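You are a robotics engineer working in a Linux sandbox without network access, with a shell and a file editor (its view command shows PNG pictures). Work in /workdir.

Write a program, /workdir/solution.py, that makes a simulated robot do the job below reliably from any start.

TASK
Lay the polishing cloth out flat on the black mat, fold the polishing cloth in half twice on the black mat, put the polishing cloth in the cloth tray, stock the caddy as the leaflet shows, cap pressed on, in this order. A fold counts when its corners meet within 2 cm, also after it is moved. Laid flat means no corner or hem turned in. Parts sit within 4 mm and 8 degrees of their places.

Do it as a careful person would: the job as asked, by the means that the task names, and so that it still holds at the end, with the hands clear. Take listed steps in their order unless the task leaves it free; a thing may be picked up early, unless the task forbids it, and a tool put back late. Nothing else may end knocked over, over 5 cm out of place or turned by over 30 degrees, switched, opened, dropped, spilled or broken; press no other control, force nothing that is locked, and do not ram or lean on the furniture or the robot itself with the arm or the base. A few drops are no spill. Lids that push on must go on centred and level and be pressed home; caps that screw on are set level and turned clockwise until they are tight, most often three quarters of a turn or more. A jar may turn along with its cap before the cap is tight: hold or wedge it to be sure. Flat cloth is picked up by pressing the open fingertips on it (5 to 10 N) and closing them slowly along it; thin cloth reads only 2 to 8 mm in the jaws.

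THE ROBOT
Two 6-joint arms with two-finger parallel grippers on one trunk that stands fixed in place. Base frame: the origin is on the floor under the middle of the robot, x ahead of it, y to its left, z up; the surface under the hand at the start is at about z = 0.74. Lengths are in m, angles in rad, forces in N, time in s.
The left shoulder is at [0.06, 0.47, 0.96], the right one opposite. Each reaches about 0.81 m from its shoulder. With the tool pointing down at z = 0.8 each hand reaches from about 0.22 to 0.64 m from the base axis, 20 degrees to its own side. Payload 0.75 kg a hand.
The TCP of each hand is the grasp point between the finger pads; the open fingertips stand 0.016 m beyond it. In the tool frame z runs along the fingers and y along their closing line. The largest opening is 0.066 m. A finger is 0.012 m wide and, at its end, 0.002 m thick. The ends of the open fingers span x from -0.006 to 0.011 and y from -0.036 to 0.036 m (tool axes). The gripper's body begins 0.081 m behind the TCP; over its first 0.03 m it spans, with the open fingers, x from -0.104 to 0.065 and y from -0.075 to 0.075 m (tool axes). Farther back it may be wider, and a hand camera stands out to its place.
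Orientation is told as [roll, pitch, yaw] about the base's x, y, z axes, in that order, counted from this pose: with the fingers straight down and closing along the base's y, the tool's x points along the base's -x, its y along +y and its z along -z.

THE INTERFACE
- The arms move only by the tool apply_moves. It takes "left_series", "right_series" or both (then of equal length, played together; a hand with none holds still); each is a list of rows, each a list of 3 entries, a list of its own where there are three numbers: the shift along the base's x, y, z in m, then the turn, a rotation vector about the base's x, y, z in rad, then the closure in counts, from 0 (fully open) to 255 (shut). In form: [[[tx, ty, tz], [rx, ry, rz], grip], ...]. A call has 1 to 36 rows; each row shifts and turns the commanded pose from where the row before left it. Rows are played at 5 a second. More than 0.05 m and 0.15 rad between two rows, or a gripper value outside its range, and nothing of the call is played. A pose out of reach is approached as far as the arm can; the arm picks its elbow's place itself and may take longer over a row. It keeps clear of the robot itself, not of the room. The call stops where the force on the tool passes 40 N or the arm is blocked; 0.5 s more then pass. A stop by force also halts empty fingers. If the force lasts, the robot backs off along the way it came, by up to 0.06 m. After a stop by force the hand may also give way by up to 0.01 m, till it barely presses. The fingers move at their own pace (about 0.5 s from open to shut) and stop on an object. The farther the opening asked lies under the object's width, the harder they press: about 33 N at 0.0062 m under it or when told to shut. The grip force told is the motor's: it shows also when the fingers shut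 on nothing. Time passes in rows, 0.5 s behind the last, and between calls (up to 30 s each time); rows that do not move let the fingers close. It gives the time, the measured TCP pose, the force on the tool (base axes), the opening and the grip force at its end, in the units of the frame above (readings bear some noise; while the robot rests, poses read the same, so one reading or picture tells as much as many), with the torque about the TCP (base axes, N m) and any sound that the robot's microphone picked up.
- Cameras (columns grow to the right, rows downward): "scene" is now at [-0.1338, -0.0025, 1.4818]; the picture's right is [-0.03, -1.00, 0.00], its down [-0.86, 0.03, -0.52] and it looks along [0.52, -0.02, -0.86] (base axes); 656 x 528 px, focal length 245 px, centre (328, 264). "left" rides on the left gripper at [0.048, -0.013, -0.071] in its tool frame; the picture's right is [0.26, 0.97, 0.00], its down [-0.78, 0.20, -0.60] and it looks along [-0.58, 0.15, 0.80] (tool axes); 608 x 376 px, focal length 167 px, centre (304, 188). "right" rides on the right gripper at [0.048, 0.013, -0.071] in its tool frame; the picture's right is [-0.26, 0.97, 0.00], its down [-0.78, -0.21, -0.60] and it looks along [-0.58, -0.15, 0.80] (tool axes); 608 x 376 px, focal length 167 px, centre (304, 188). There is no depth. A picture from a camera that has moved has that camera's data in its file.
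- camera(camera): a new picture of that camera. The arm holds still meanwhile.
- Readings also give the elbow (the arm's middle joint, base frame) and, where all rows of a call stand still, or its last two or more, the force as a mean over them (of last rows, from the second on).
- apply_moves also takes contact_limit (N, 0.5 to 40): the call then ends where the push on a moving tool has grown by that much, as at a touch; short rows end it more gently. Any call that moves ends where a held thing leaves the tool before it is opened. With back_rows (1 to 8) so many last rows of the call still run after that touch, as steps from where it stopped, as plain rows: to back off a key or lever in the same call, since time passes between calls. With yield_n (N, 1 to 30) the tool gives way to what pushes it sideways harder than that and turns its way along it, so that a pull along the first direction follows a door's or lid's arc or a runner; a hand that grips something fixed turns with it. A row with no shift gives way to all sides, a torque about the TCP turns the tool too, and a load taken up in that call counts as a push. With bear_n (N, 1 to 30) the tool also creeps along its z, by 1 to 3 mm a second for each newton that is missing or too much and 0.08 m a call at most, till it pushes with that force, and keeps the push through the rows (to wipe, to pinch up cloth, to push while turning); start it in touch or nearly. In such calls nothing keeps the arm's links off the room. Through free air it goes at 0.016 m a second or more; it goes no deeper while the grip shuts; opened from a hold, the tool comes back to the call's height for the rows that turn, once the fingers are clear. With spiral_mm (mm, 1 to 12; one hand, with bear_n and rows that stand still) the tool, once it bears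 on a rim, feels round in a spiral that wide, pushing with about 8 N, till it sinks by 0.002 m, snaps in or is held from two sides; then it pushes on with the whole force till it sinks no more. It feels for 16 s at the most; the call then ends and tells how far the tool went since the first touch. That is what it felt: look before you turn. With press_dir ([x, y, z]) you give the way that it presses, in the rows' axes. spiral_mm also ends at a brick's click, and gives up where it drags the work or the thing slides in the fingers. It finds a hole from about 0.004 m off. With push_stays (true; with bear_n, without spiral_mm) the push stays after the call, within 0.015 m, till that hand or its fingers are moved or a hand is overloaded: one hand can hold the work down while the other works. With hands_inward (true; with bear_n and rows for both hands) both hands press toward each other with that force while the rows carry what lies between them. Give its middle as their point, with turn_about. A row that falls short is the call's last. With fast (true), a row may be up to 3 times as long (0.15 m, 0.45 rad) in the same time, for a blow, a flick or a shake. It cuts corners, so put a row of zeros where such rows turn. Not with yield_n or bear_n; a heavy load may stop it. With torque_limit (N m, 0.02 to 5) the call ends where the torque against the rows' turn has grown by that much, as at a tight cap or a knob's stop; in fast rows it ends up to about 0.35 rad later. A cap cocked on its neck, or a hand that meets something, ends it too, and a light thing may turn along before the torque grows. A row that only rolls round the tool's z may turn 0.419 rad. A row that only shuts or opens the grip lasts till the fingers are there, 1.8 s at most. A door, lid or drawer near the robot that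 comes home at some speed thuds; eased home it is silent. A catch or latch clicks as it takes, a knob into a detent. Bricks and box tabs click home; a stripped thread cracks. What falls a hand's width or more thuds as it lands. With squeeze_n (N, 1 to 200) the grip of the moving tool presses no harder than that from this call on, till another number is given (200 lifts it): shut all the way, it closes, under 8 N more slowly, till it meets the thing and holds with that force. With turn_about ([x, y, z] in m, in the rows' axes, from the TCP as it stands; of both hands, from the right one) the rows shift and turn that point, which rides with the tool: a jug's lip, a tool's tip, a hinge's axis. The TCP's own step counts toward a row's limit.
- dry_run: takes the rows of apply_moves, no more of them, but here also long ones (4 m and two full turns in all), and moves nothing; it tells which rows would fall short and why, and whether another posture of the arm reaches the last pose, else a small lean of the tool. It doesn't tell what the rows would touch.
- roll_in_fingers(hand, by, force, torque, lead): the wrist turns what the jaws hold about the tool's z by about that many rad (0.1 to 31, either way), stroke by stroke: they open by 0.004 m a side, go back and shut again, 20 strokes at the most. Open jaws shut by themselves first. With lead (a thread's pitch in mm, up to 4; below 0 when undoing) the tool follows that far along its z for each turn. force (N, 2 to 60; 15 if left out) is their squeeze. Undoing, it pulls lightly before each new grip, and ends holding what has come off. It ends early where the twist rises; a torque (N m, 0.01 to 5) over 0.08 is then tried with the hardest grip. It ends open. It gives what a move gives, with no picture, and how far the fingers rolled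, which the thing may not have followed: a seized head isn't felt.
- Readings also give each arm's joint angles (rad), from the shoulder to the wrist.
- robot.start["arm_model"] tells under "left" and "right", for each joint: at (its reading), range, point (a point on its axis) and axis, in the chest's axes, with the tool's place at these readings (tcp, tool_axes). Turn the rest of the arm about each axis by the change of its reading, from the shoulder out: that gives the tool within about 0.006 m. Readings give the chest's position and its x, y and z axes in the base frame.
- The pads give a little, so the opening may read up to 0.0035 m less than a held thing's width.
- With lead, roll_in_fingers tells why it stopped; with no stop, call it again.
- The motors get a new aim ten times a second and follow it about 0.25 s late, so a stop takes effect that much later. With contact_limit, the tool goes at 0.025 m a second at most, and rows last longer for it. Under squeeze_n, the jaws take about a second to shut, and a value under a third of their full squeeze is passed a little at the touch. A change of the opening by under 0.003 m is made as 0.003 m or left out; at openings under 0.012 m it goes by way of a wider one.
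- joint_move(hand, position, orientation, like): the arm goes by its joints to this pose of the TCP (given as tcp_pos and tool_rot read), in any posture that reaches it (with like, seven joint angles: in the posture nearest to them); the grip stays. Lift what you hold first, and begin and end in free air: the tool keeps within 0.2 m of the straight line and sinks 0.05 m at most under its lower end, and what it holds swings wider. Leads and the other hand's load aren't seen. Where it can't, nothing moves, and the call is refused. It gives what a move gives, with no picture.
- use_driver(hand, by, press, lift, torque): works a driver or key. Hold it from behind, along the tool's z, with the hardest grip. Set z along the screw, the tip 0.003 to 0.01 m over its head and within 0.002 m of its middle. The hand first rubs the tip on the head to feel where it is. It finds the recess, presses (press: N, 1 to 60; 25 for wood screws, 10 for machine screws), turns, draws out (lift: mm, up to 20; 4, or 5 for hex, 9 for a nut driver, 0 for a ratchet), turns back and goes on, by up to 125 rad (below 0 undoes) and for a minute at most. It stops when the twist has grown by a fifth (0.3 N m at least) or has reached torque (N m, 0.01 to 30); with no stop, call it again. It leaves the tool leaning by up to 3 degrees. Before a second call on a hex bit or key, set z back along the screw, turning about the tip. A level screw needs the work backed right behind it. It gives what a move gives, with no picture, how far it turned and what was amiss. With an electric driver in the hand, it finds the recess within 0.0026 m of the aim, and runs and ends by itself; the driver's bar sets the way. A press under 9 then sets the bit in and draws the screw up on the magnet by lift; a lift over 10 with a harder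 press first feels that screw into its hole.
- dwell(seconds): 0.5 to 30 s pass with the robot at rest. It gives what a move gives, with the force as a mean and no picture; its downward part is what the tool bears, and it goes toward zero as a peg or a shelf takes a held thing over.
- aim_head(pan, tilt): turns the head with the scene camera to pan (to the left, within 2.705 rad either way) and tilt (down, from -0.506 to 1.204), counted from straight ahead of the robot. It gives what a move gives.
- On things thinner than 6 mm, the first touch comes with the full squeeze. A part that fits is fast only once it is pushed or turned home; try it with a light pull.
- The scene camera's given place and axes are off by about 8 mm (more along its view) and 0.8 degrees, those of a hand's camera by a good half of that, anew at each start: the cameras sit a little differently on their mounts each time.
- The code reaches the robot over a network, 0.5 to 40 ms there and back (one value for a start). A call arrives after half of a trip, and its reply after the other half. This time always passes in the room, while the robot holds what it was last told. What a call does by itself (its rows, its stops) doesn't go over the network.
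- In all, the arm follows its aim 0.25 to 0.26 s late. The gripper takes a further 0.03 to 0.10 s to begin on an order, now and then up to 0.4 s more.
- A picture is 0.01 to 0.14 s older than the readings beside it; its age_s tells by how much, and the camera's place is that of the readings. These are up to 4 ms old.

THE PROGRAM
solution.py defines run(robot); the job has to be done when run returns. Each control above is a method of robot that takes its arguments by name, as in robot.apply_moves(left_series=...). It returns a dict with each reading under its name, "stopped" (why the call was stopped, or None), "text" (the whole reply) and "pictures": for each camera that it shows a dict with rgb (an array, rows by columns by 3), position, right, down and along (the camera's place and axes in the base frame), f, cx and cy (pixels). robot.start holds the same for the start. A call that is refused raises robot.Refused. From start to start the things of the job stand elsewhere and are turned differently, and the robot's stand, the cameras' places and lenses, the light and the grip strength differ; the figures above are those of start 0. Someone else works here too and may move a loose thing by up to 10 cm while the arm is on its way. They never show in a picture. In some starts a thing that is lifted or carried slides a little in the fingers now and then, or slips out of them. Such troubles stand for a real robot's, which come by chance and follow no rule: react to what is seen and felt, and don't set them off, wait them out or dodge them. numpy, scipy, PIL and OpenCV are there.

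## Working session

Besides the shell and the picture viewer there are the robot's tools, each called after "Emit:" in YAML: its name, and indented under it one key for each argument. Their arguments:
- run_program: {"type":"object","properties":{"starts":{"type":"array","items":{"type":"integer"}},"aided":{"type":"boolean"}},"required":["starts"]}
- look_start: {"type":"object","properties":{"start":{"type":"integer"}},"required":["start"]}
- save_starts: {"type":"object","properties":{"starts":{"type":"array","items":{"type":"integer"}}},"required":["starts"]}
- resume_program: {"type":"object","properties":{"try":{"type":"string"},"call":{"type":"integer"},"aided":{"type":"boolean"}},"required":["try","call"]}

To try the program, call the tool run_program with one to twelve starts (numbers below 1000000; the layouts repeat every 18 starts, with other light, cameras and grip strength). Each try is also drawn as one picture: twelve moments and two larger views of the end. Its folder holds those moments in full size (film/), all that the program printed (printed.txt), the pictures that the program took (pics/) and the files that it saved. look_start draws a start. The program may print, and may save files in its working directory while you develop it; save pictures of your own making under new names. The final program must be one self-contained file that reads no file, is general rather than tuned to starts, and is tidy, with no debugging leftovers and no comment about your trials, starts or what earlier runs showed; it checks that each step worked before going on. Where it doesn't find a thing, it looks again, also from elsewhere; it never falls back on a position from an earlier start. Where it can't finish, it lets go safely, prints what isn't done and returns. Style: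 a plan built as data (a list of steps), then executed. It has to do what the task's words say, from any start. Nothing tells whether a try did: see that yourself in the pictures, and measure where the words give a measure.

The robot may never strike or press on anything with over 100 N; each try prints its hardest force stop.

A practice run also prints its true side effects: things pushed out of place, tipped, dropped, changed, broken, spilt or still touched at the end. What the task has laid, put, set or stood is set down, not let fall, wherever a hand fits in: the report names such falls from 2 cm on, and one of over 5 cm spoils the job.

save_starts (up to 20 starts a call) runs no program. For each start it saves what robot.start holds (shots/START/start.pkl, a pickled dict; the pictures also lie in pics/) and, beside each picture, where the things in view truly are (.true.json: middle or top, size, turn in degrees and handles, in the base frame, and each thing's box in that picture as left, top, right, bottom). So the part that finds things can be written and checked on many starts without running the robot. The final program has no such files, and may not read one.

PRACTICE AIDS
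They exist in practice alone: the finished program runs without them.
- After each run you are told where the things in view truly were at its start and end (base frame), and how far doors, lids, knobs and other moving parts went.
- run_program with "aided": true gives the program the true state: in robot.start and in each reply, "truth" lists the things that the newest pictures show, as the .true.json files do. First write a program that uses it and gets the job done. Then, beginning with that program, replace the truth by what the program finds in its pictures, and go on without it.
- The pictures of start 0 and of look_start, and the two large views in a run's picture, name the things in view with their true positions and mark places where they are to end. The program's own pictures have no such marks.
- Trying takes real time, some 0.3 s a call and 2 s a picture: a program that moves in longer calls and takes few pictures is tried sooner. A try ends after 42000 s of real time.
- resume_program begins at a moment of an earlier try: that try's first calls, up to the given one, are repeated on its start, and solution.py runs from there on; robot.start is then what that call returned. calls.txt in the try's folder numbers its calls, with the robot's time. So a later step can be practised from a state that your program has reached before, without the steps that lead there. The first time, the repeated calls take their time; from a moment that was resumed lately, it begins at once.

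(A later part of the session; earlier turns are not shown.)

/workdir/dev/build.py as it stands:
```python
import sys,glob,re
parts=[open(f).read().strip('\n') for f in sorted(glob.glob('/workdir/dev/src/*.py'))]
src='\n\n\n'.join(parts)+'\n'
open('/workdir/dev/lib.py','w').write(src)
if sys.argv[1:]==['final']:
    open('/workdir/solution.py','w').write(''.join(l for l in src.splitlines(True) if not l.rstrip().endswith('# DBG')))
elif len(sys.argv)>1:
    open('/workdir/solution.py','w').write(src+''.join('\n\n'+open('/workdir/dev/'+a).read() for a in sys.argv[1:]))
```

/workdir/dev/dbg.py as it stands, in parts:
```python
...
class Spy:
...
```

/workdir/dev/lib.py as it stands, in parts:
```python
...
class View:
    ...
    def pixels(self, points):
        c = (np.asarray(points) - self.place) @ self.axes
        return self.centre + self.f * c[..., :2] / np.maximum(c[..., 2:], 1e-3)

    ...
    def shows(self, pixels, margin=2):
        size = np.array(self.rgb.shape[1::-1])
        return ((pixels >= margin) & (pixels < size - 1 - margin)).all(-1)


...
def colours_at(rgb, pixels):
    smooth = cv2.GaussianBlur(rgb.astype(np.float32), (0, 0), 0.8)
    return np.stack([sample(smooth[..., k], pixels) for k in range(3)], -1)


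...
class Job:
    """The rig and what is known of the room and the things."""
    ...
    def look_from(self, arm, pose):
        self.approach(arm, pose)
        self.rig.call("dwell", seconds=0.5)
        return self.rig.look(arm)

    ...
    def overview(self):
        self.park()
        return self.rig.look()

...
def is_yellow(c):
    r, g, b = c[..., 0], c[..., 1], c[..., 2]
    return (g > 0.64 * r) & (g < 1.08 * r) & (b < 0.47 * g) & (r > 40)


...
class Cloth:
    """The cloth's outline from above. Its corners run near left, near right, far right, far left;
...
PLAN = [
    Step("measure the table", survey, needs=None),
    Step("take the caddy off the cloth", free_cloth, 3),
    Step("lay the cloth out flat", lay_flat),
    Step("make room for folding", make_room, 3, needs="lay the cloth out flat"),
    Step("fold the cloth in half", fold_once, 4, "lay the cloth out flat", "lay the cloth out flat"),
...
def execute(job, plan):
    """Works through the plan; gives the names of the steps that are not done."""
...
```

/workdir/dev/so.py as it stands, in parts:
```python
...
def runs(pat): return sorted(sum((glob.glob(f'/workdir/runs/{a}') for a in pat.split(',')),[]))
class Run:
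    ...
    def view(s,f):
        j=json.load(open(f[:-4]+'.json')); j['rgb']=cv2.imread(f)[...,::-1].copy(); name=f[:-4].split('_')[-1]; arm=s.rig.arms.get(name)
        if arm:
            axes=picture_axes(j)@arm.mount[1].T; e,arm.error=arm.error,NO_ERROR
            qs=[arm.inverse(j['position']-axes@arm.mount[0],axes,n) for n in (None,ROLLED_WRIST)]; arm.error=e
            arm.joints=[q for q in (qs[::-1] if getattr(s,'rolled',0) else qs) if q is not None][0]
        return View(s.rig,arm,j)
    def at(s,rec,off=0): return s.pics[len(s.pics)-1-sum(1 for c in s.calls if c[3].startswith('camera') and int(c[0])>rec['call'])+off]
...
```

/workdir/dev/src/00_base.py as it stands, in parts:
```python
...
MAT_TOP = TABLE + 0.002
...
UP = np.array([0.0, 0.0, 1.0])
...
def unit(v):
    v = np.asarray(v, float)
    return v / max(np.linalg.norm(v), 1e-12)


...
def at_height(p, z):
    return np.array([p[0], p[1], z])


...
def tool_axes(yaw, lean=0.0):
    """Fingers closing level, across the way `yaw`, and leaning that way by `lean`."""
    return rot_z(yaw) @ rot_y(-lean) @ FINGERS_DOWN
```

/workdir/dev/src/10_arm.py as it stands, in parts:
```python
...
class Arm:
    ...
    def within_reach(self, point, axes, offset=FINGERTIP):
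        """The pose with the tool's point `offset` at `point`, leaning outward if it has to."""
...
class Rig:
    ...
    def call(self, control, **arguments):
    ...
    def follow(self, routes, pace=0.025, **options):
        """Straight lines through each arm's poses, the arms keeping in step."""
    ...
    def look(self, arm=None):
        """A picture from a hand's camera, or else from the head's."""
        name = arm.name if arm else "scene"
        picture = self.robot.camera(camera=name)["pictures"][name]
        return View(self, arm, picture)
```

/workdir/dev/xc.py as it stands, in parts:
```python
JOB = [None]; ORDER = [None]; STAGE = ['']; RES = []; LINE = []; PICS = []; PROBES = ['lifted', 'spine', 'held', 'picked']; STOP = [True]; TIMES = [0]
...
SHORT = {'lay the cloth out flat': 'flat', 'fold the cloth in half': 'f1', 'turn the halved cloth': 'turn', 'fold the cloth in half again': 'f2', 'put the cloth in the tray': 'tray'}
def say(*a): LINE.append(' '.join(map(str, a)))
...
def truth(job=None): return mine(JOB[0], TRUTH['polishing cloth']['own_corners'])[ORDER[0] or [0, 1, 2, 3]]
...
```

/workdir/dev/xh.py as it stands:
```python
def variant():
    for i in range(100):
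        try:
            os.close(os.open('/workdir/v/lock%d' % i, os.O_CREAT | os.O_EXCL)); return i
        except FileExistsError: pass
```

View /workdir/v/a.png

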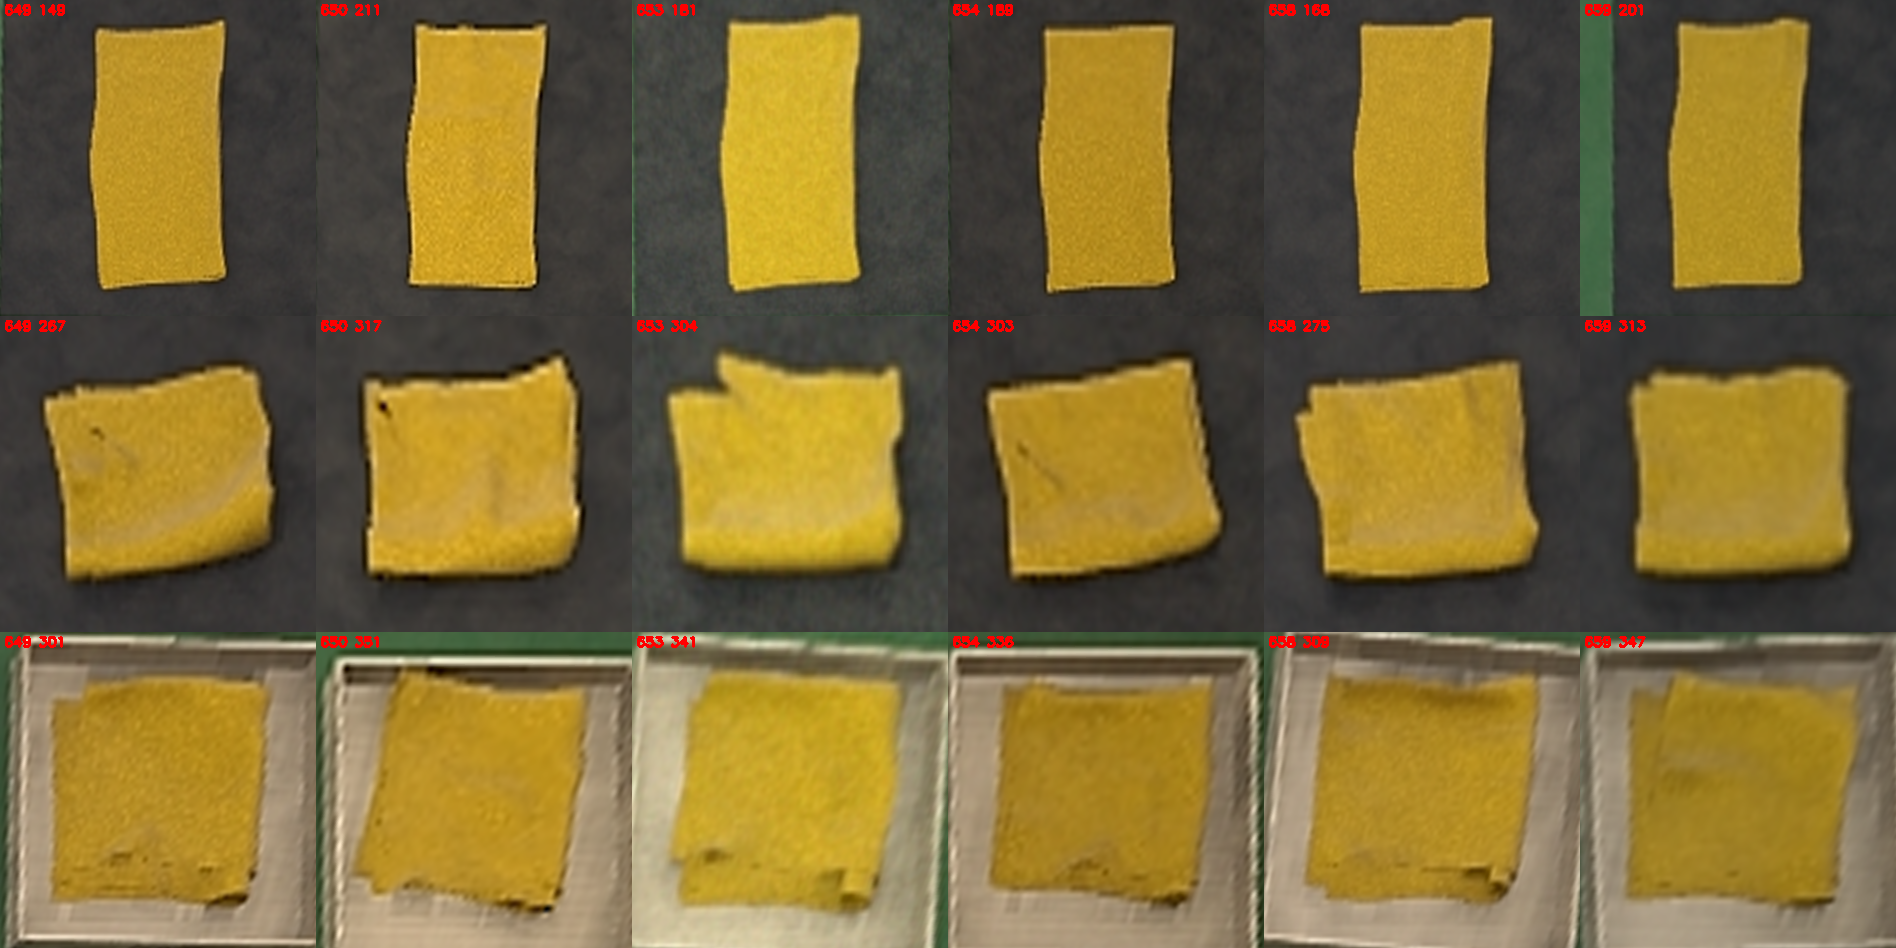

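```bash
cd /workdir/dev; cat > x66.py <<'EOF'
def inspect(job, tag):
    rig = job.rig; L = rig.left
    cloth = Cloth(job.overview(), job.room, MAT_TOP + 0.006); c = at_height(cloth.corners[3], MAT_TOP)
    for k, (d, yaw, lean) in enumerate((([0.0, -0.01, 0.035], -1.57, 0.5), ([0.0, -0.03, 0.04], -2.3, 0.0), ([0.0, 0.02, 0.03], -1.7, 0.95))):
        try:
            L.grip = 0
            pose = L.within_reach(c + d, tool_axes(yaw, lean))
            if k: rig.follow({L: [pose]}); rig.call('dwell', seconds=0.5); v = rig.look(L)
            else: v = job.look_from(L, pose)
            keep('%s%d' % (tag, k), v)
        except Failed as e: say('no view', k)
def keep(tag, v):
    pickle.dump(dict(rgb=v.rgb, place=v.place, axes=v.axes, f=v.f, centre=v.centre, c=truth(), L=JOB[0].rig.left.pose, R=JOB[0].rig.right.pose), open('view_%s.pkl' % tag, 'wb'))
_probe = probe
def probe(rig, tag, extra=None):
    _probe(rig, tag, extra)
    if tag in KEEP:
        for n, a in (('S', None), ('L', rig.left), ('R', rig.right)): keep(tag + n, rig.look(a))
KEEP = ['spine', 'held', 'pinned', 'smooth', 'free', 'ironed']
_stage_end = stage_end
def stage_end(job, step, trouble=None):
    if SHORT.get(step.name) == 'f2': inspect(job, 'f2_')
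    _stage_end(job, step, trouble)
VARS = [{}]
def main(robot):
    V = variant() % len(VARS); globals().update(VARS[V]); say('V%d' % V); PROBES.extend(KEEP); STOP[0] = True
    try:
        job = JOB[0] = Job(Spy(robot)); undone = execute(job, PLAN[:8]); say(undone)
    except SystemError: pass
    finally: print(' | '.join(LINE))
EOF
cd ..; rm -f v/lock*; python3 dev/build.py dbg.py xh.py xc.py x66.py
```

```text
(no output)
```

Emit:
run_program:
  starts: [648,649,650,653,655,658,659,657]
  aided: true

```text
start 648: the program ran to its end; ended at 706 s after 504 calls; force stops 0; side effects: none; picture: runs/167_start648/film.png
truly, at the start (base frame, m): polishing cloth middle [0.363, 0.294, 0.754], its own corners [[0.311, 0.366, 0.741], [0.277, 0.201, 0.745], [0.458, 0.208, 0.755], [0.456, 0.375, 0.741]], 37% lying open; black mat top [0.455, -0.05, 0.742], turned -90.0 degrees; cloth tray top [0.365, -0.395, 0.744], turned -90.0 degrees; cleaning caddy middle [0.516, 0.227, 0.757], turned -81.0 degrees; dropper bottle middle [0.533, -0.288, 0.78], turned 96.0 degrees; dust blower middle [0.644, -0.338, 0.797], turned 45.0 degrees; swab tube middle [0.545, -0.378, 0.78], turned -37.0 degrees; dropper cap middle [0.367, -0.574, 0.75], turned 5.0 degrees; cloth tray middle [0.365, -0.395, 0.752], turned -90.0 degrees
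truly, at the end (base frame, m): polishing cloth middle [0.383, -0.392, 0.75], its own corners [[0.319, -0.318, 0.751], [0.317, -0.315, 0.745], [0.316, -0.313, 0.75], [0.325, -0.312, 0.75]], 26% lying open; black mat top [0.455, -0.05, 0.742], turned -90.0 degrees; cloth tray top [0.365, -0.395, 0.744], turned -90.0 degrees; cleaning caddy middle [0.517, 0.262, 0.756], turned -82.0 degrees; dropper bottle middle [0.533, -0.288, 0.78], turned 96.0 degrees; dust blower middle [0.644, -0.338, 0.797], turned 45.0 degrees; swab tube middle [0.545, -0.378, 0.78], turned -37.0 degrees; dropper cap middle [0.367, -0.574, 0.75], turned 5.0 degrees; cloth tray middle [0.365, -0.395, 0.752], turned -90.0 degrees
Could not fold the cloth in half: the fingers did not get the cloth's middle.
Could not fold the cloth in half: the fingers did not get the cloth's middle.
Could not fold the cloth in half: the cloth no longer lies flat.
V0 | N-10,0,-6,-5 | N-11,0,-11,0 | F-6,-3,-10,0 | flat5 | hover 0.82 [0, 1, 0] | 105 | FAIL@135 | N-6,-3,-9,-7 | F-5,0,-11,-5 | N-4,-6,-4,-9 | F-4,3,0,-8 | flat9 | 110 | FAIL@198 | N-6,-8,-7,-6 | F-8,5,-1,-11 | F-10,-3,-1,-3 | flat12 | FAIL@229 | N-8,3,-4,-6 | F-10,-3,-3,0 | N-4,0,-5,-3 | F-5,-1,-2,-5 | flat16 | 135 107 | 135 131 | turn@320 5,3 | t-14/1 | t-13/3 | dz-1.6 | s0.1 | flap 35 35 | f2@467 x 4 8 -3 y 1 -6 -4 W11 | dz-1.0 | w10.8 | tray@504 x -1 8 2 y 2 3 -3 W10 | []

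start 649: the program ran to its end; ended at 455 s after 338 calls; force stops 0; side effects: none; picture: runs/167_start649/film.png
truly, at the start (base frame, m): polishing cloth middle [0.363, 0.262, 0.742], its own corners [[0.219, 0.43, 0.741], [0.197, 0.129, 0.738], [0.5, 0.102, 0.744], [0.522, 0.401, 0.741]], 100% lying open; black mat top [0.455, -0.05, 0.742], turned -90.0 degrees; cloth tray top [0.397, -0.404, 0.744], turned -90.0 degrees; cleaning caddy middle [0.551, 0.267, 0.756], turned -114.0 degrees; dropper bottle middle [0.555, -0.472, 0.78], turned 18.0 degrees; dust blower middle [0.697, -0.512, 0.797], turned 58.0 degrees; swab tube middle [0.541, -0.601, 0.78], turned 134.0 degrees; dropper cap middle [0.569, -0.357, 0.75], turned -67.0 degrees; cloth tray middle [0.397, -0.404, 0.752], turned -90.0 degrees
truly, at the end (base frame, m): polishing cloth middle [0.412, -0.403, 0.749], its own corners [[0.349, -0.321, 0.749], [0.349, -0.328, 0.745], [0.349, -0.321, 0.747], [0.355, -0.319, 0.749]], 26% lying open; black mat top [0.455, -0.05, 0.742], turned -90.0 degrees; cloth tray top [0.397, -0.404, 0.744], turned -90.0 degrees; cleaning caddy middle [0.551, 0.267, 0.756], turned -114.0 degrees; dropper bottle middle [0.555, -0.472, 0.78], turned 18.0 degrees; dust blower middle [0.697, -0.512, 0.797], turned 58.0 degrees; swab tube middle [0.541, -0.601, 0.78], turned 134.0 degrees; dropper cap middle [0.569, -0.357, 0.75], turned -67.0 degrees; cloth tray middle [0.397, -0.404, 0.752], turned -90.0 degrees
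V0 | F2,-3,-2,1 | F0,-5,-2,2 | F-3,0,-4,6 | flat6 | 130 | 138 | turn@147 7,6 | t-1/9 | dz-1.6 | s0.2 | flap 38 37 | f2@299 x 6 5 8 y 2 -2 -4 W10 | dz-0.7 | w8.5 | tray@338 x 0 6 0 y 7 9 7 W12 | []

start 650: the program ran to its end; ended at 473 s after 363 calls; force stops 0; side effects: none; picture: runs/167_start650/film.png
truly, at the start (base frame, m): polishing cloth middle [0.363, 0.294, 0.754], its own corners [[0.311, 0.366, 0.741], [0.277, 0.201, 0.745], [0.458, 0.208, 0.755], [0.456, 0.375, 0.741]], 37% lying open; black mat top [0.455, -0.05, 0.742], turned -90.0 degrees; cloth tray top [0.396, -0.436, 0.744], turned -90.0 degrees; cleaning caddy middle [0.557, 0.181, 0.757], turned -103.0 degrees; dropper bottle middle [0.67, -0.318, 0.78], turned 177.0 degrees; dust blower middle [0.609, -0.573, 0.797], turned 76.0 degrees; swab tube middle [0.404, -0.581, 0.78], turned -71.0 degrees; dropper cap middle [0.636, -0.372, 0.75], turned -178.0 degrees; cloth tray middle [0.396, -0.436, 0.752], turned -90.0 degrees
truly, at the end (base frame, m): polishing cloth middle [0.401, -0.436, 0.751], its own corners [[0.326, -0.37, 0.751], [0.322, -0.377, 0.745], [0.322, -0.369, 0.748], [0.323, -0.37, 0.75]], 26% lying open; black mat top [0.455, -0.05, 0.742], turned -90.0 degrees; cloth tray top [0.396, -0.436, 0.744], turned -90.0 degrees; cleaning caddy middle [0.556, 0.264, 0.756], turned -104.0 degrees; dropper bottle middle [0.67, -0.318, 0.78], turned 177.0 degrees; dust blower middle [0.609, -0.573, 0.797], turned 76.0 degrees; swab tube middle [0.404, -0.581, 0.78], turned -71.0 degrees; dropper cap middle [0.636, -0.372, 0.75], turned -178.0 degrees; cloth tray middle [0.396, -0.436, 0.752], turned -90.0 degrees
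V0 | F-9,-3,0,-5 | N-14,-1,-5,2 | F-5,0,-9,2 | flat6 | hover 0.83 [1, 1, 0] | 128 | 132 | turn@178 8,7 | t-3/8 | dz-2.1 | s0.1 | flap 42 36 | f2@327 x 9 8 10 y -1 -2 -12 W16 | dz-0.9 | w7.2 | tray@363 x 0 1 4 y 8 7 7 W10 | []

start 653: the program ran to its end; ended at 339 s after 216 calls; force stops 0; side effects: none; picture: runs/167_start653/film.png
truly, at the start (base frame, m): polishing cloth middle [0.409, 0.319, 0.741], its own corners [[0.254, 0.477, 0.741], [0.251, 0.175, 0.741], [0.555, 0.167, 0.742], [0.558, 0.467, 0.741]], 100% lying open; black mat top [0.455, -0.05, 0.742], turned -90.0 degrees; cloth tray top [0.38, -0.397, 0.744], turned -94.0 degrees; cleaning caddy middle [0.594, 0.324, 0.756], turned 98.0 degrees; dropper bottle middle [0.705, -0.269, 0.78], turned 14.0 degrees; dust blower middle [0.714, -0.375, 0.797], turned 174.0 degrees; swab tube middle [0.567, -0.531, 0.78], turned 108.0 degrees; dropper cap middle [0.612, -0.306, 0.75], turned 33.0 degrees; cloth tray middle [0.38, -0.397, 0.752], turned -94.0 degrees
truly, at the end (base frame, m): polishing cloth middle [0.423, -0.055, 0.743], its own corners [[0.286, 0.117, 0.743], [0.256, -0.184, 0.743], [0.551, -0.219, 0.744], [0.583, 0.078, 0.743]], 100% lying open; black mat top [0.455, -0.05, 0.742], turned -90.0 degrees; cloth tray top [0.38, -0.397, 0.744], turned -94.0 degrees; cleaning caddy middle [0.594, 0.324, 0.756], turned 98.0 degrees; dropper bottle middle [0.705, -0.269, 0.78], turned 14.0 degrees; dust blower middle [0.714, -0.375, 0.797], turned 174.0 degrees; swab tube middle [0.567, -0.531, 0.78], turned 108.0 degrees; dropper cap middle [0.612, -0.306, 0.75], turned 33.0 degrees; cloth tray middle [0.38, -0.397, 0.752], turned -94.0 degrees
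Could not fold the cloth in half: the fingers did not get the cloth's middle.
Could not fold the cloth in half: the fingers did not get the cloth's middle.
Could not fold the cloth in half: the fingers did not get the cloth's middle.
Could not fold the cloth in half: the fingers did not get the cloth's middle.
V0 | F0,3,-4,6 | flat4 | 124 | FAIL@112 | F2,0,0,3 | flat5 | 123 | FAIL@140 | N3,-21,-5,2 | F-3,4,-5,5 | flat7 | 124 | FAIL@182 | F3,0,-2,3 | flat8 | 122 | FAIL@213 | ['fold the cloth in half', 'turn the halved cloth', 'fold the cloth in half again', 'put the cloth in the tray']

start 655: the program ran to its end; ended at 450 s after 345 calls; force stops 1, the hardest at 40 N; side effects: none; picture: runs/167_start655/film.png
truly, at the start (base frame, m): polishing cloth middle [0.383, 0.274, 0.742], its own corners [[0.263, 0.46, 0.741], [0.201, 0.164, 0.74], [0.495, 0.096, 0.744], [0.547, 0.388, 0.775]], 100% lying open; black mat top [0.455, -0.05, 0.742], turned -90.0 degrees; cloth tray top [0.373, -0.416, 0.744], turned -93.0 degrees; cleaning caddy middle [0.571, 0.316, 0.756], turned 100.0 degrees; dropper bottle middle [0.59, -0.338, 0.78], turned 133.0 degrees; dust blower middle [0.572, -0.589, 0.797], turned -32.0 degrees; swab tube middle [0.599, -0.509, 0.78], turned -102.0 degrees; dropper cap middle [0.652, -0.345, 0.75], turned -81.0 degrees; cloth tray middle [0.373, -0.416, 0.752], turned -93.0 degrees
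truly, at the end (base frame, m): polishing cloth middle [0.389, -0.428, 0.749], its own corners [[0.336, -0.346, 0.751], [0.312, -0.357, 0.745], [0.313, -0.351, 0.748], [0.337, -0.352, 0.748]], 28% lying open; black mat top [0.455, -0.05, 0.742], turned -90.0 degrees; cloth tray top [0.373, -0.416, 0.744], turned -93.0 degrees; cleaning caddy middle [0.571, 0.316, 0.756], turned 100.0 degrees; dropper bottle middle [0.59, -0.338, 0.78], turned 133.0 degrees; dust blower middle [0.572, -0.589, 0.797], turned -32.0 degrees; swab tube middle [0.599, -0.509, 0.78], turned -102.0 degrees; dropper cap middle [0.652, -0.345, 0.75], turned -81.0 degrees; cloth tray middle [0.373, -0.416, 0.752], turned -93.0 degrees
   [call 68 stopped: stopped in row 16 (left hand): the force on the tool passed its limit at 40 N (the readings are from after the stop); the commanded pose is now the me]
Laying the cloth out again: a hand struck something.
Could not fold the cloth in half: the cloth no longer lies flat.
V0 | N-1,2,1,4 | F1,0,-1,2 | flat5 | FAIL@102 | F1,0,-3,5 | flat6 | 104 95 | 128 | turn@154 5,4 | t1/6 | dz-0.3 | s0.0 | flap 54 36 | f2@308 x 4 2 14 y -1 -24 -29 W33 | dz-1.0 | w3.3 | tray@345 x 1 25 24 y 6 5 11 W27 | []

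start 658: the program ran to its end; ended at 437 s after 325 calls; force stops 0; side effects: none; picture: runs/167_start658/film.png
truly, at the start (base frame, m): polishing cloth middle [0.418, 0.292, 0.743], its own corners [[0.298, 0.476, 0.741], [0.238, 0.181, 0.741], [0.534, 0.117, 0.744], [0.588, 0.389, 0.744]], 100% lying open; black mat top [0.455, -0.05, 0.742], turned -90.0 degrees; cloth tray top [0.408, -0.408, 0.744], turned -95.0 degrees; cleaning caddy middle [0.598, 0.298, 0.756], turned 126.0 degrees; dropper bottle middle [0.617, -0.411, 0.78], turned 164.0 degrees; dust blower middle [0.481, -0.591, 0.797], turned -20.0 degrees; swab tube middle [0.666, -0.576, 0.78], turned 98.0 degrees; dropper cap middle [0.685, -0.323, 0.75], turned 83.0 degrees; cloth tray middle [0.408, -0.408, 0.752], turned -95.0 degrees
truly, at the end (base frame, m): polishing cloth middle [0.423, -0.41, 0.749], its own corners [[0.366, -0.321, 0.749], [0.361, -0.331, 0.745], [0.361, -0.329, 0.747], [0.373, -0.323, 0.748]], 27% lying open; black mat top [0.455, -0.05, 0.742], turned -90.0 degrees; cloth tray top [0.408, -0.408, 0.744], turned -95.0 degrees; cleaning caddy middle [0.598, 0.298, 0.756], turned 126.0 degrees; dropper bottle middle [0.617, -0.411, 0.78], turned 164.0 degrees; dust blower middle [0.481, -0.591, 0.797], turned -20.0 degrees; swab tube middle [0.666, -0.576, 0.78], turned 98.0 degrees; dropper cap middle [0.685, -0.323, 0.75], turned 83.0 degrees; cloth tray middle [0.408, -0.408, 0.752], turned -95.0 degrees
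V0 | F-2,-3,-3,6 | F-3,-7,-1,3 | F0,-9,-1,3 | flat5 | 138 134 | 133 | turn@142 7,5 | t-1/7 | dz-1.8 | s0.2 | flap 39 45 | f2@289 x 5 11 16 y 1 -9 -4 W17 | dz-1.7 | w3.5 | tray@325 x 0 12 5 y 2 8 10 W15 | []

start 659: the program ran to its end; ended at 516 s after 315 calls; force stops 0; side effects: none; picture: runs/167_start659/film.png
truly, at the start (base frame, m): polishing cloth middle [0.35, 0.292, 0.74], its own corners [[0.216, 0.469, 0.741], [0.188, 0.169, 0.713], [0.475, 0.123, 0.742], [0.516, 0.422, 0.741]], 100% lying open; black mat top [0.455, -0.1, 0.742], turned -90.0 degrees; cloth tray top [0.373, -0.461, 0.744], turned -88.0 degrees; cleaning caddy middle [0.615, 0.242, 0.756], turned -178.0 degrees; dropper bottle middle [0.527, -0.577, 0.78], turned 100.0 degrees; dust blower middle [0.695, -0.478, 0.797], turned -38.0 degrees; swab tube middle [0.597, -0.456, 0.78], turned -54.0 degrees; dropper cap middle [0.632, -0.402, 0.75], turned -170.0 degrees; cloth tray middle [0.373, -0.461, 0.752], turned -88.0 degrees
truly, at the end (base frame, m): polishing cloth middle [0.422, -0.082, 0.743], its own corners [[0.286, 0.081, 0.743], [0.268, -0.219, 0.743], [0.565, -0.232, 0.744], [0.555, 0.066, 0.743]], 97% lying open; black mat top [0.455, -0.1, 0.742], turned -90.0 degrees; cloth tray top [0.373, -0.461, 0.744], turned -88.0 degrees; cleaning caddy middle [0.615, 0.242, 0.756], turned -178.0 degrees; dropper bottle middle [0.527, -0.577, 0.78], turned 100.0 degrees; dust blower middle [0.695, -0.478, 0.797], turned -38.0 degrees; swab tube middle [0.597, -0.456, 0.78], turned -54.0 degrees; dropper cap middle [0.632, -0.402, 0.75], turned -170.0 degrees; cloth tray middle [0.373, -0.461, 0.752], turned -88.0 degrees
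Could not fold the cloth in half: the fingers did not get the cloth's middle.
Could not fold the cloth in half: the fingers did not get the cloth's middle.
Could not fold the cloth in half: the fingers did not get the cloth's middle.
Could not fold the cloth in half: the fingers did not get the cloth's middle.
V0 | F-1,-5,0,3 | F-6,2,-6,5 | flat6 | 111 | FAIL@135 | N-3,-1,-9,-30 | F-2,0,-4,-3 | F-3,-3,-7,1 | flat9 | 119 | FAIL@193 | N-1,0,-9,-29 | F-3,-3,-9,0 | F-3,-5,0,-10 | flat13 | 116 | FAIL@258 | N-2,-2,-6,-29 | F-4,-3,-3,-1 | F-4,-3,-3,-2 | flat16 | 112 | FAIL@312 | ['fold the cloth in half', 'turn the halved cloth', 'fold the cloth in half again', 'put the cloth in the tray']

start 657: the program ran to its end; ended at 397 s after 318 calls; force stops 0; side effects: none; picture: runs/167_start657/film.png
truly, at the start (base frame, m): polishing cloth middle [0.35, 0.335, 0.74], its own corners [[0.223, 0.517, 0.741], [0.19, 0.22, 0.706], [0.468, 0.161, 0.743], [0.521, 0.458, 0.741]], 100% lying open; black mat top [0.455, -0.05, 0.742], turned -90.0 degrees; cloth tray top [0.394, -0.402, 0.744], turned -95.0 degrees; cleaning caddy middle [0.578, 0.24, 0.756], turned -138.0 degrees; dropper bottle middle [0.579, -0.333, 0.78], turned -178.0 degrees; dust blower middle [0.579, -0.467, 0.797], turned 62.0 degrees; swab tube middle [0.652, -0.556, 0.78], turned -134.0 degrees; dropper cap middle [0.582, -0.547, 0.75], turned -125.0 degrees; cloth tray middle [0.394, -0.402, 0.752], turned -95.0 degrees
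truly, at the end (base frame, m): polishing cloth middle [0.399, -0.402, 0.749], its own corners [[0.341, -0.322, 0.75], [0.331, -0.322, 0.745], [0.329, -0.323, 0.748], [0.346, -0.321, 0.749]], 27% lying open; black mat top [0.455, -0.05, 0.742], turned -90.0 degrees; cloth tray top [0.394, -0.402, 0.744], turned -95.0 degrees; cleaning caddy middle [0.578, 0.24, 0.756], turned -138.0 degrees; dropper bottle middle [0.579, -0.333, 0.78], turned -178.0 degrees; dust blower middle [0.579, -0.467, 0.797], turned 62.0 degrees; swab tube middle [0.652, -0.556, 0.78], turned -134.0 degrees; dropper cap middle [0.582, -0.547, 0.75], turned -125.0 degrees; cloth tray middle [0.394, -0.402, 0.752], turned -95.0 degrees
V0 | F0,-1,-5,1 | flat4 | 131 | 131 136 | turn@131 4,2 | t-5/6 | dz-2.3 | s0.1 | flap 40 45 | f2@283 x 0 4 7 y 1 -14 -12 W16 | dz-1.1 | w8.8 | tray@318 x -2 15 10 y -1 1 0 W17 | []
```

```bash
cd /workdir/dev; cat so.py; grep -E "^(6[3-9]|70) " ../runs/167_start655/poses.txt | cut -c1-200
```

```text
# offline scene views of runs
import sys,glob,os,json,pickle; sys.path.insert(0,'/workdir/dev')
import lib
from lib import *
np.set_printoptions(precision=3,suppress=True,linewidth=190)
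lib.probe=lib.report=lambda *a:0; lib.note=lambda *a:0
def runs(pat): return sorted(sum((glob.glob(f'/workdir/runs/{a}') for a in pat.split(',')),[]))
class Run:
    def __init__(s,r):
        s.r=r; s.name=r.split('/')[-1].replace('start',''); st=sorted(glob.glob(r+'/state*.pkl'),key=lambda f:int(f.split('state')[-1][:-4]))
        s.ok=bool(st)
        if not st: return
        room,se,arms,s.truth,_=pickle.load(open(st[-1],'rb'))
        class Rb: start=pickle.load(open('/workdir/shots/0/start.pkl','rb'))
        s.rig=Rig(Rb); s.rig.scene_error=se; s.room=Room(room)
        for h,a in s.rig.arms.items(): a.error,a.mount=arms[h][:2]
        s.pics=sorted(glob.glob(r+'/pics/*.png'),key=lambda f:int(os.path.basename(f).split('_')[0]))
        s.scenes=[f for f in s.pics if 'scene' in f and int(os.path.basename(f).split('_')[0])>5]
        s.calls=[l.split() for l in open(r+'/calls.txt') if l.split() and l.split()[0].isdigit()]
        s.res=pickle.load(open(r+'/res.pkl','rb')) if os.path.exists(r+'/res.pkl') else []
    def view(s,f):
        j=json.load(open(f[:-4]+'.json')); j['rgb']=cv2.imread(f)[...,::-1].copy(); name=f[:-4].split('_')[-1]; arm=s.rig.arms.get(name)
        if arm:
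            axes=picture_axes(j)@arm.mount[1].T; e,arm.error=arm.error,NO_ERROR
            qs=[arm.inverse(j['position']-axes@arm.mount[0],axes,n) for n in (None,ROLLED_WRIST)]; arm.error=e
            arm.joints=[q for q in (qs[::-1] if getattr(s,'rolled',0) else qs) if q is not None][0]
        return View(s.rig,arm,j)
    def at(s,rec,off=0): return s.pics[len(s.pics)-1-sum(1 for c in s.calls if c[3].startswith('camera') and int(c[0])>rec['call'])+off]
    def mine(s,p): return s.room.mat+(np.asarray(p)-s.truth['black mat*']['top'])@rot_z(s.room.mat_yaw).T
63 apply_moves ['left_series', 'right_series'] L [261, -4, 765] [-2.  2.  1.] R [472, -78, 763] [1. 0. 0.]
64 apply_moves ['left_series', 'right_series'] L [260, -3, 762] [-0.  2.  7.] R [469, -79, 759] [-2. -2.  9.]
65 apply_moves ['left_series', 'right_series'] L [260, -3, 762] [-1.  3.  5.] R [470, -78, 759] [-0.  1.  7.]
66 apply_moves ['right_series'] L [260, -3, 762] [-0.  3.  4.] R [470, -78, 759] [0. 1. 4.]
67 apply_moves ['right_series'] L [260, -3, 762] [-1.  3.  4.] R [470, -78, 759] [-2. -2.  4.]
68 apply_moves ['left_series', 'right_series', 'bear_n', 'press_dir'] L [263, -171, 760] [-0. -1.  3.] R [518, -178, 759] [0. 1. 3.]
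69 apply_moves ['left_series', 'right_series'] L [262, -176, 770] [ 2. -8.  3.] R [516, -174, 760] [-2. -0. -0.]
70 apply_moves ['left_series', 'right_series'] L [263, -172, 885] [-0. -0. -2.] R [518, -174, 896] [ 0.  0. -1.]
```

```bash
cd /workdir/dev; cat > r26.py <<'EOF'
from so import *
rows=[]
for r in runs('14[89]*,15*,16[0-5]*,167*'):
    R=Run(r)
    if not R.ok: continue
    for i,x in enumerate(R.res):
        if x['tag']!='ridge': continue
        o=[]
        for off in (1,2):
            try: f=R.at(x,off)
            except IndexError: break
            if 'scene' in f: break
            v=R.view(f); arm=v.arm; arm.joints=v.joints
            tip=at_height(arm.tip,MAT_TOP+.001); out=unit(arm.pose[1][:,0]*[1,1,0])
            for way in (-1,1):
                side=way*arm.side*np.cross(out,UP)
                pts=(tip+np.arange(-0.04,0.04,0.001)[:,None,None]*out+np.arange(0.07,0.2,0.001)[:,None]*side).reshape(-1,3)
                px=v.pixels(pts); pts=pts[is_yellow(colours_at(v.rgb,px))&v.shows(px)]
                c=pts[np.argmax(pts@(out+side))]
                o.append(((c-tip)@side*1e3)*(1 if v.shows(v.pixels(c),8) else -1))
        nxt=[y for y in R.res[i+1:] if y['tag'] in('ridge','end')]
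        g=''
        if nxt and nxt[0]['tag']=='end' and nxt[0]['stage']=='f1': c=nxt[0]['c']; g='gap x %.0f %.0f'%((c[3]-c[0])[0]*1e3,(c[2]-c[1])[0]*1e3)
        rows.append(o); print(R.name,' '.join('%4.0f'%a for a in o),g,end=' | ' if len(rows)%3 else '\n')
EOF
python3 r26.py
```

```text
148_503 -126  129 -127  146 gap x -3 -3 | 148_504 -138  129 -148  135 gap x -3 -33 | 148_506 -123  128 -134  150 
148_506 -131  128 -135  151  | 148_506 -130  126 -131  153  | 148_509 -139  131  134  136 gap x -4 4
148_521 -136  129 -130  136 gap x -3 2 | 148_522 -139  129 -134  137 gap x 1 3 | 148_524 -131  129 -134  149 
148_524 -136  128 -136  146 gap x -1 1 | 148_527 -138  131 -135  134 gap x -3 0 | 148_539 -131  127 -123  152 
148_539 -139  127 -125  144  | 148_539 -137  127 -126  144 gap x -6 -4 | 148_540 -139  127 -134  142 gap x -4 1
148_542 -133  130  135  146 gap x 5 0 | 148_545 -137  130  135  135 gap x -3 -1 | 157_546 -134  130 -132  135 gap x -3 -3
157_547 -125  128 -134  137 gap x 2 -3 | 157_548 -129  130 -135  134 gap x -2 -2 | 157_550 -135  129  136  134 gap x 1 -1
157_557 -133  129 -110  147 gap x -3 3 | 157_558 -130  128 -137  147 gap x 0 3 | 157_560 -134  129 -134  148 gap x -2 1
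157_575 -129  128 -138  147 gap x 0 2 | 157_576 -132  129 -131  144 gap x -2 -1 | 157_578 -125  129 -132  146 gap x -5 3
157_594 -133  127  133  140 gap x -1 -2 | 157_596 -137  126  136  147 gap x -4 1 | 158_597 -119  128 -133  136 gap x -4 -4
158_598 -131  128  134  137 gap x -4 -2 | 158_599 -135  128  132  136 gap x -4 2 | 158_600 -131  128 -133  135 gap x -4 0
158_601 -137  129  133  137 gap x 3 1 | 158_602 -135  128 -136  135 gap x -2 2 | 158_603 -133  132 -133  135 gap x -2 -7
158_604 -136  129 -127  135 gap x -3 4 | 158_605 -135  130 -134  131 gap x -2 -3 | 158_606 -138  128 -134  127 gap x -3 1
158_607 -135  127 -126  134 gap x -3 1 | 158_608 -126  129 -133  135 gap x -2 1 | 164_609 -136  127 -123  133 gap x -3 2
164_610  138  128 -133  133 gap x -6 3 | 164_611 -135  131 -133  128 gap x -3 -15 | 164_612 -121  129  134  141 gap x -3 3
164_613 -134  130  129  136 gap x -2 2 | 164_614 -117  126 -135  150 gap x -4 1 | 164_615 -134  129 -133  136 gap x -2 3
164_616 -126  129  132  136 gap x -2 2 | 164_622 -121  129 -134  135 gap x 1 -2 | 164_623 -139  131 -128  135 gap x 1 1
164_625 -132  130 -130  136 gap x -3 2 | 164_629 -137  127  133  145 gap x -1 -0 | 165_631 -122  127  133  137 
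165_631 -121  120  132  140 gap x 8 11 | 165_633 -135  130 -133  137 gap x -2 3 | 165_633 -138  128 -130  134 gap x -7 19
165_634 -137  131 -128  136  | 165_634 -127  130 -131  134 gap x -1 9 | 165_636 -136  129 -124  137 gap x -1 1
165_637 -125  120  135  137 gap x -3 -6 | 165_638 -129  129 -131  135 gap x -1 -4 | 167_648 -137  113 
167_648 -137  113  | 167_648  137  115  131  143 gap x 3 -2 | 167_649 -140  129 -133  137 gap x -4 4
167_650 -122  128 -129  145 gap x 1 -3 | 167_653 -137  128  | 167_653 -139  127 
167_653 -119  125  | 167_653 -131  128  | 167_655  115  101 -126  131 gap x -3 -3
167_657 -123  128  135  133 gap x -5 1 | 167_658 -139  129 -133  135 gap x -4 -0 | 167_659 -138  124 
167_659 -128  126  | 167_659 -138  126  | 167_659 -135  118 
```

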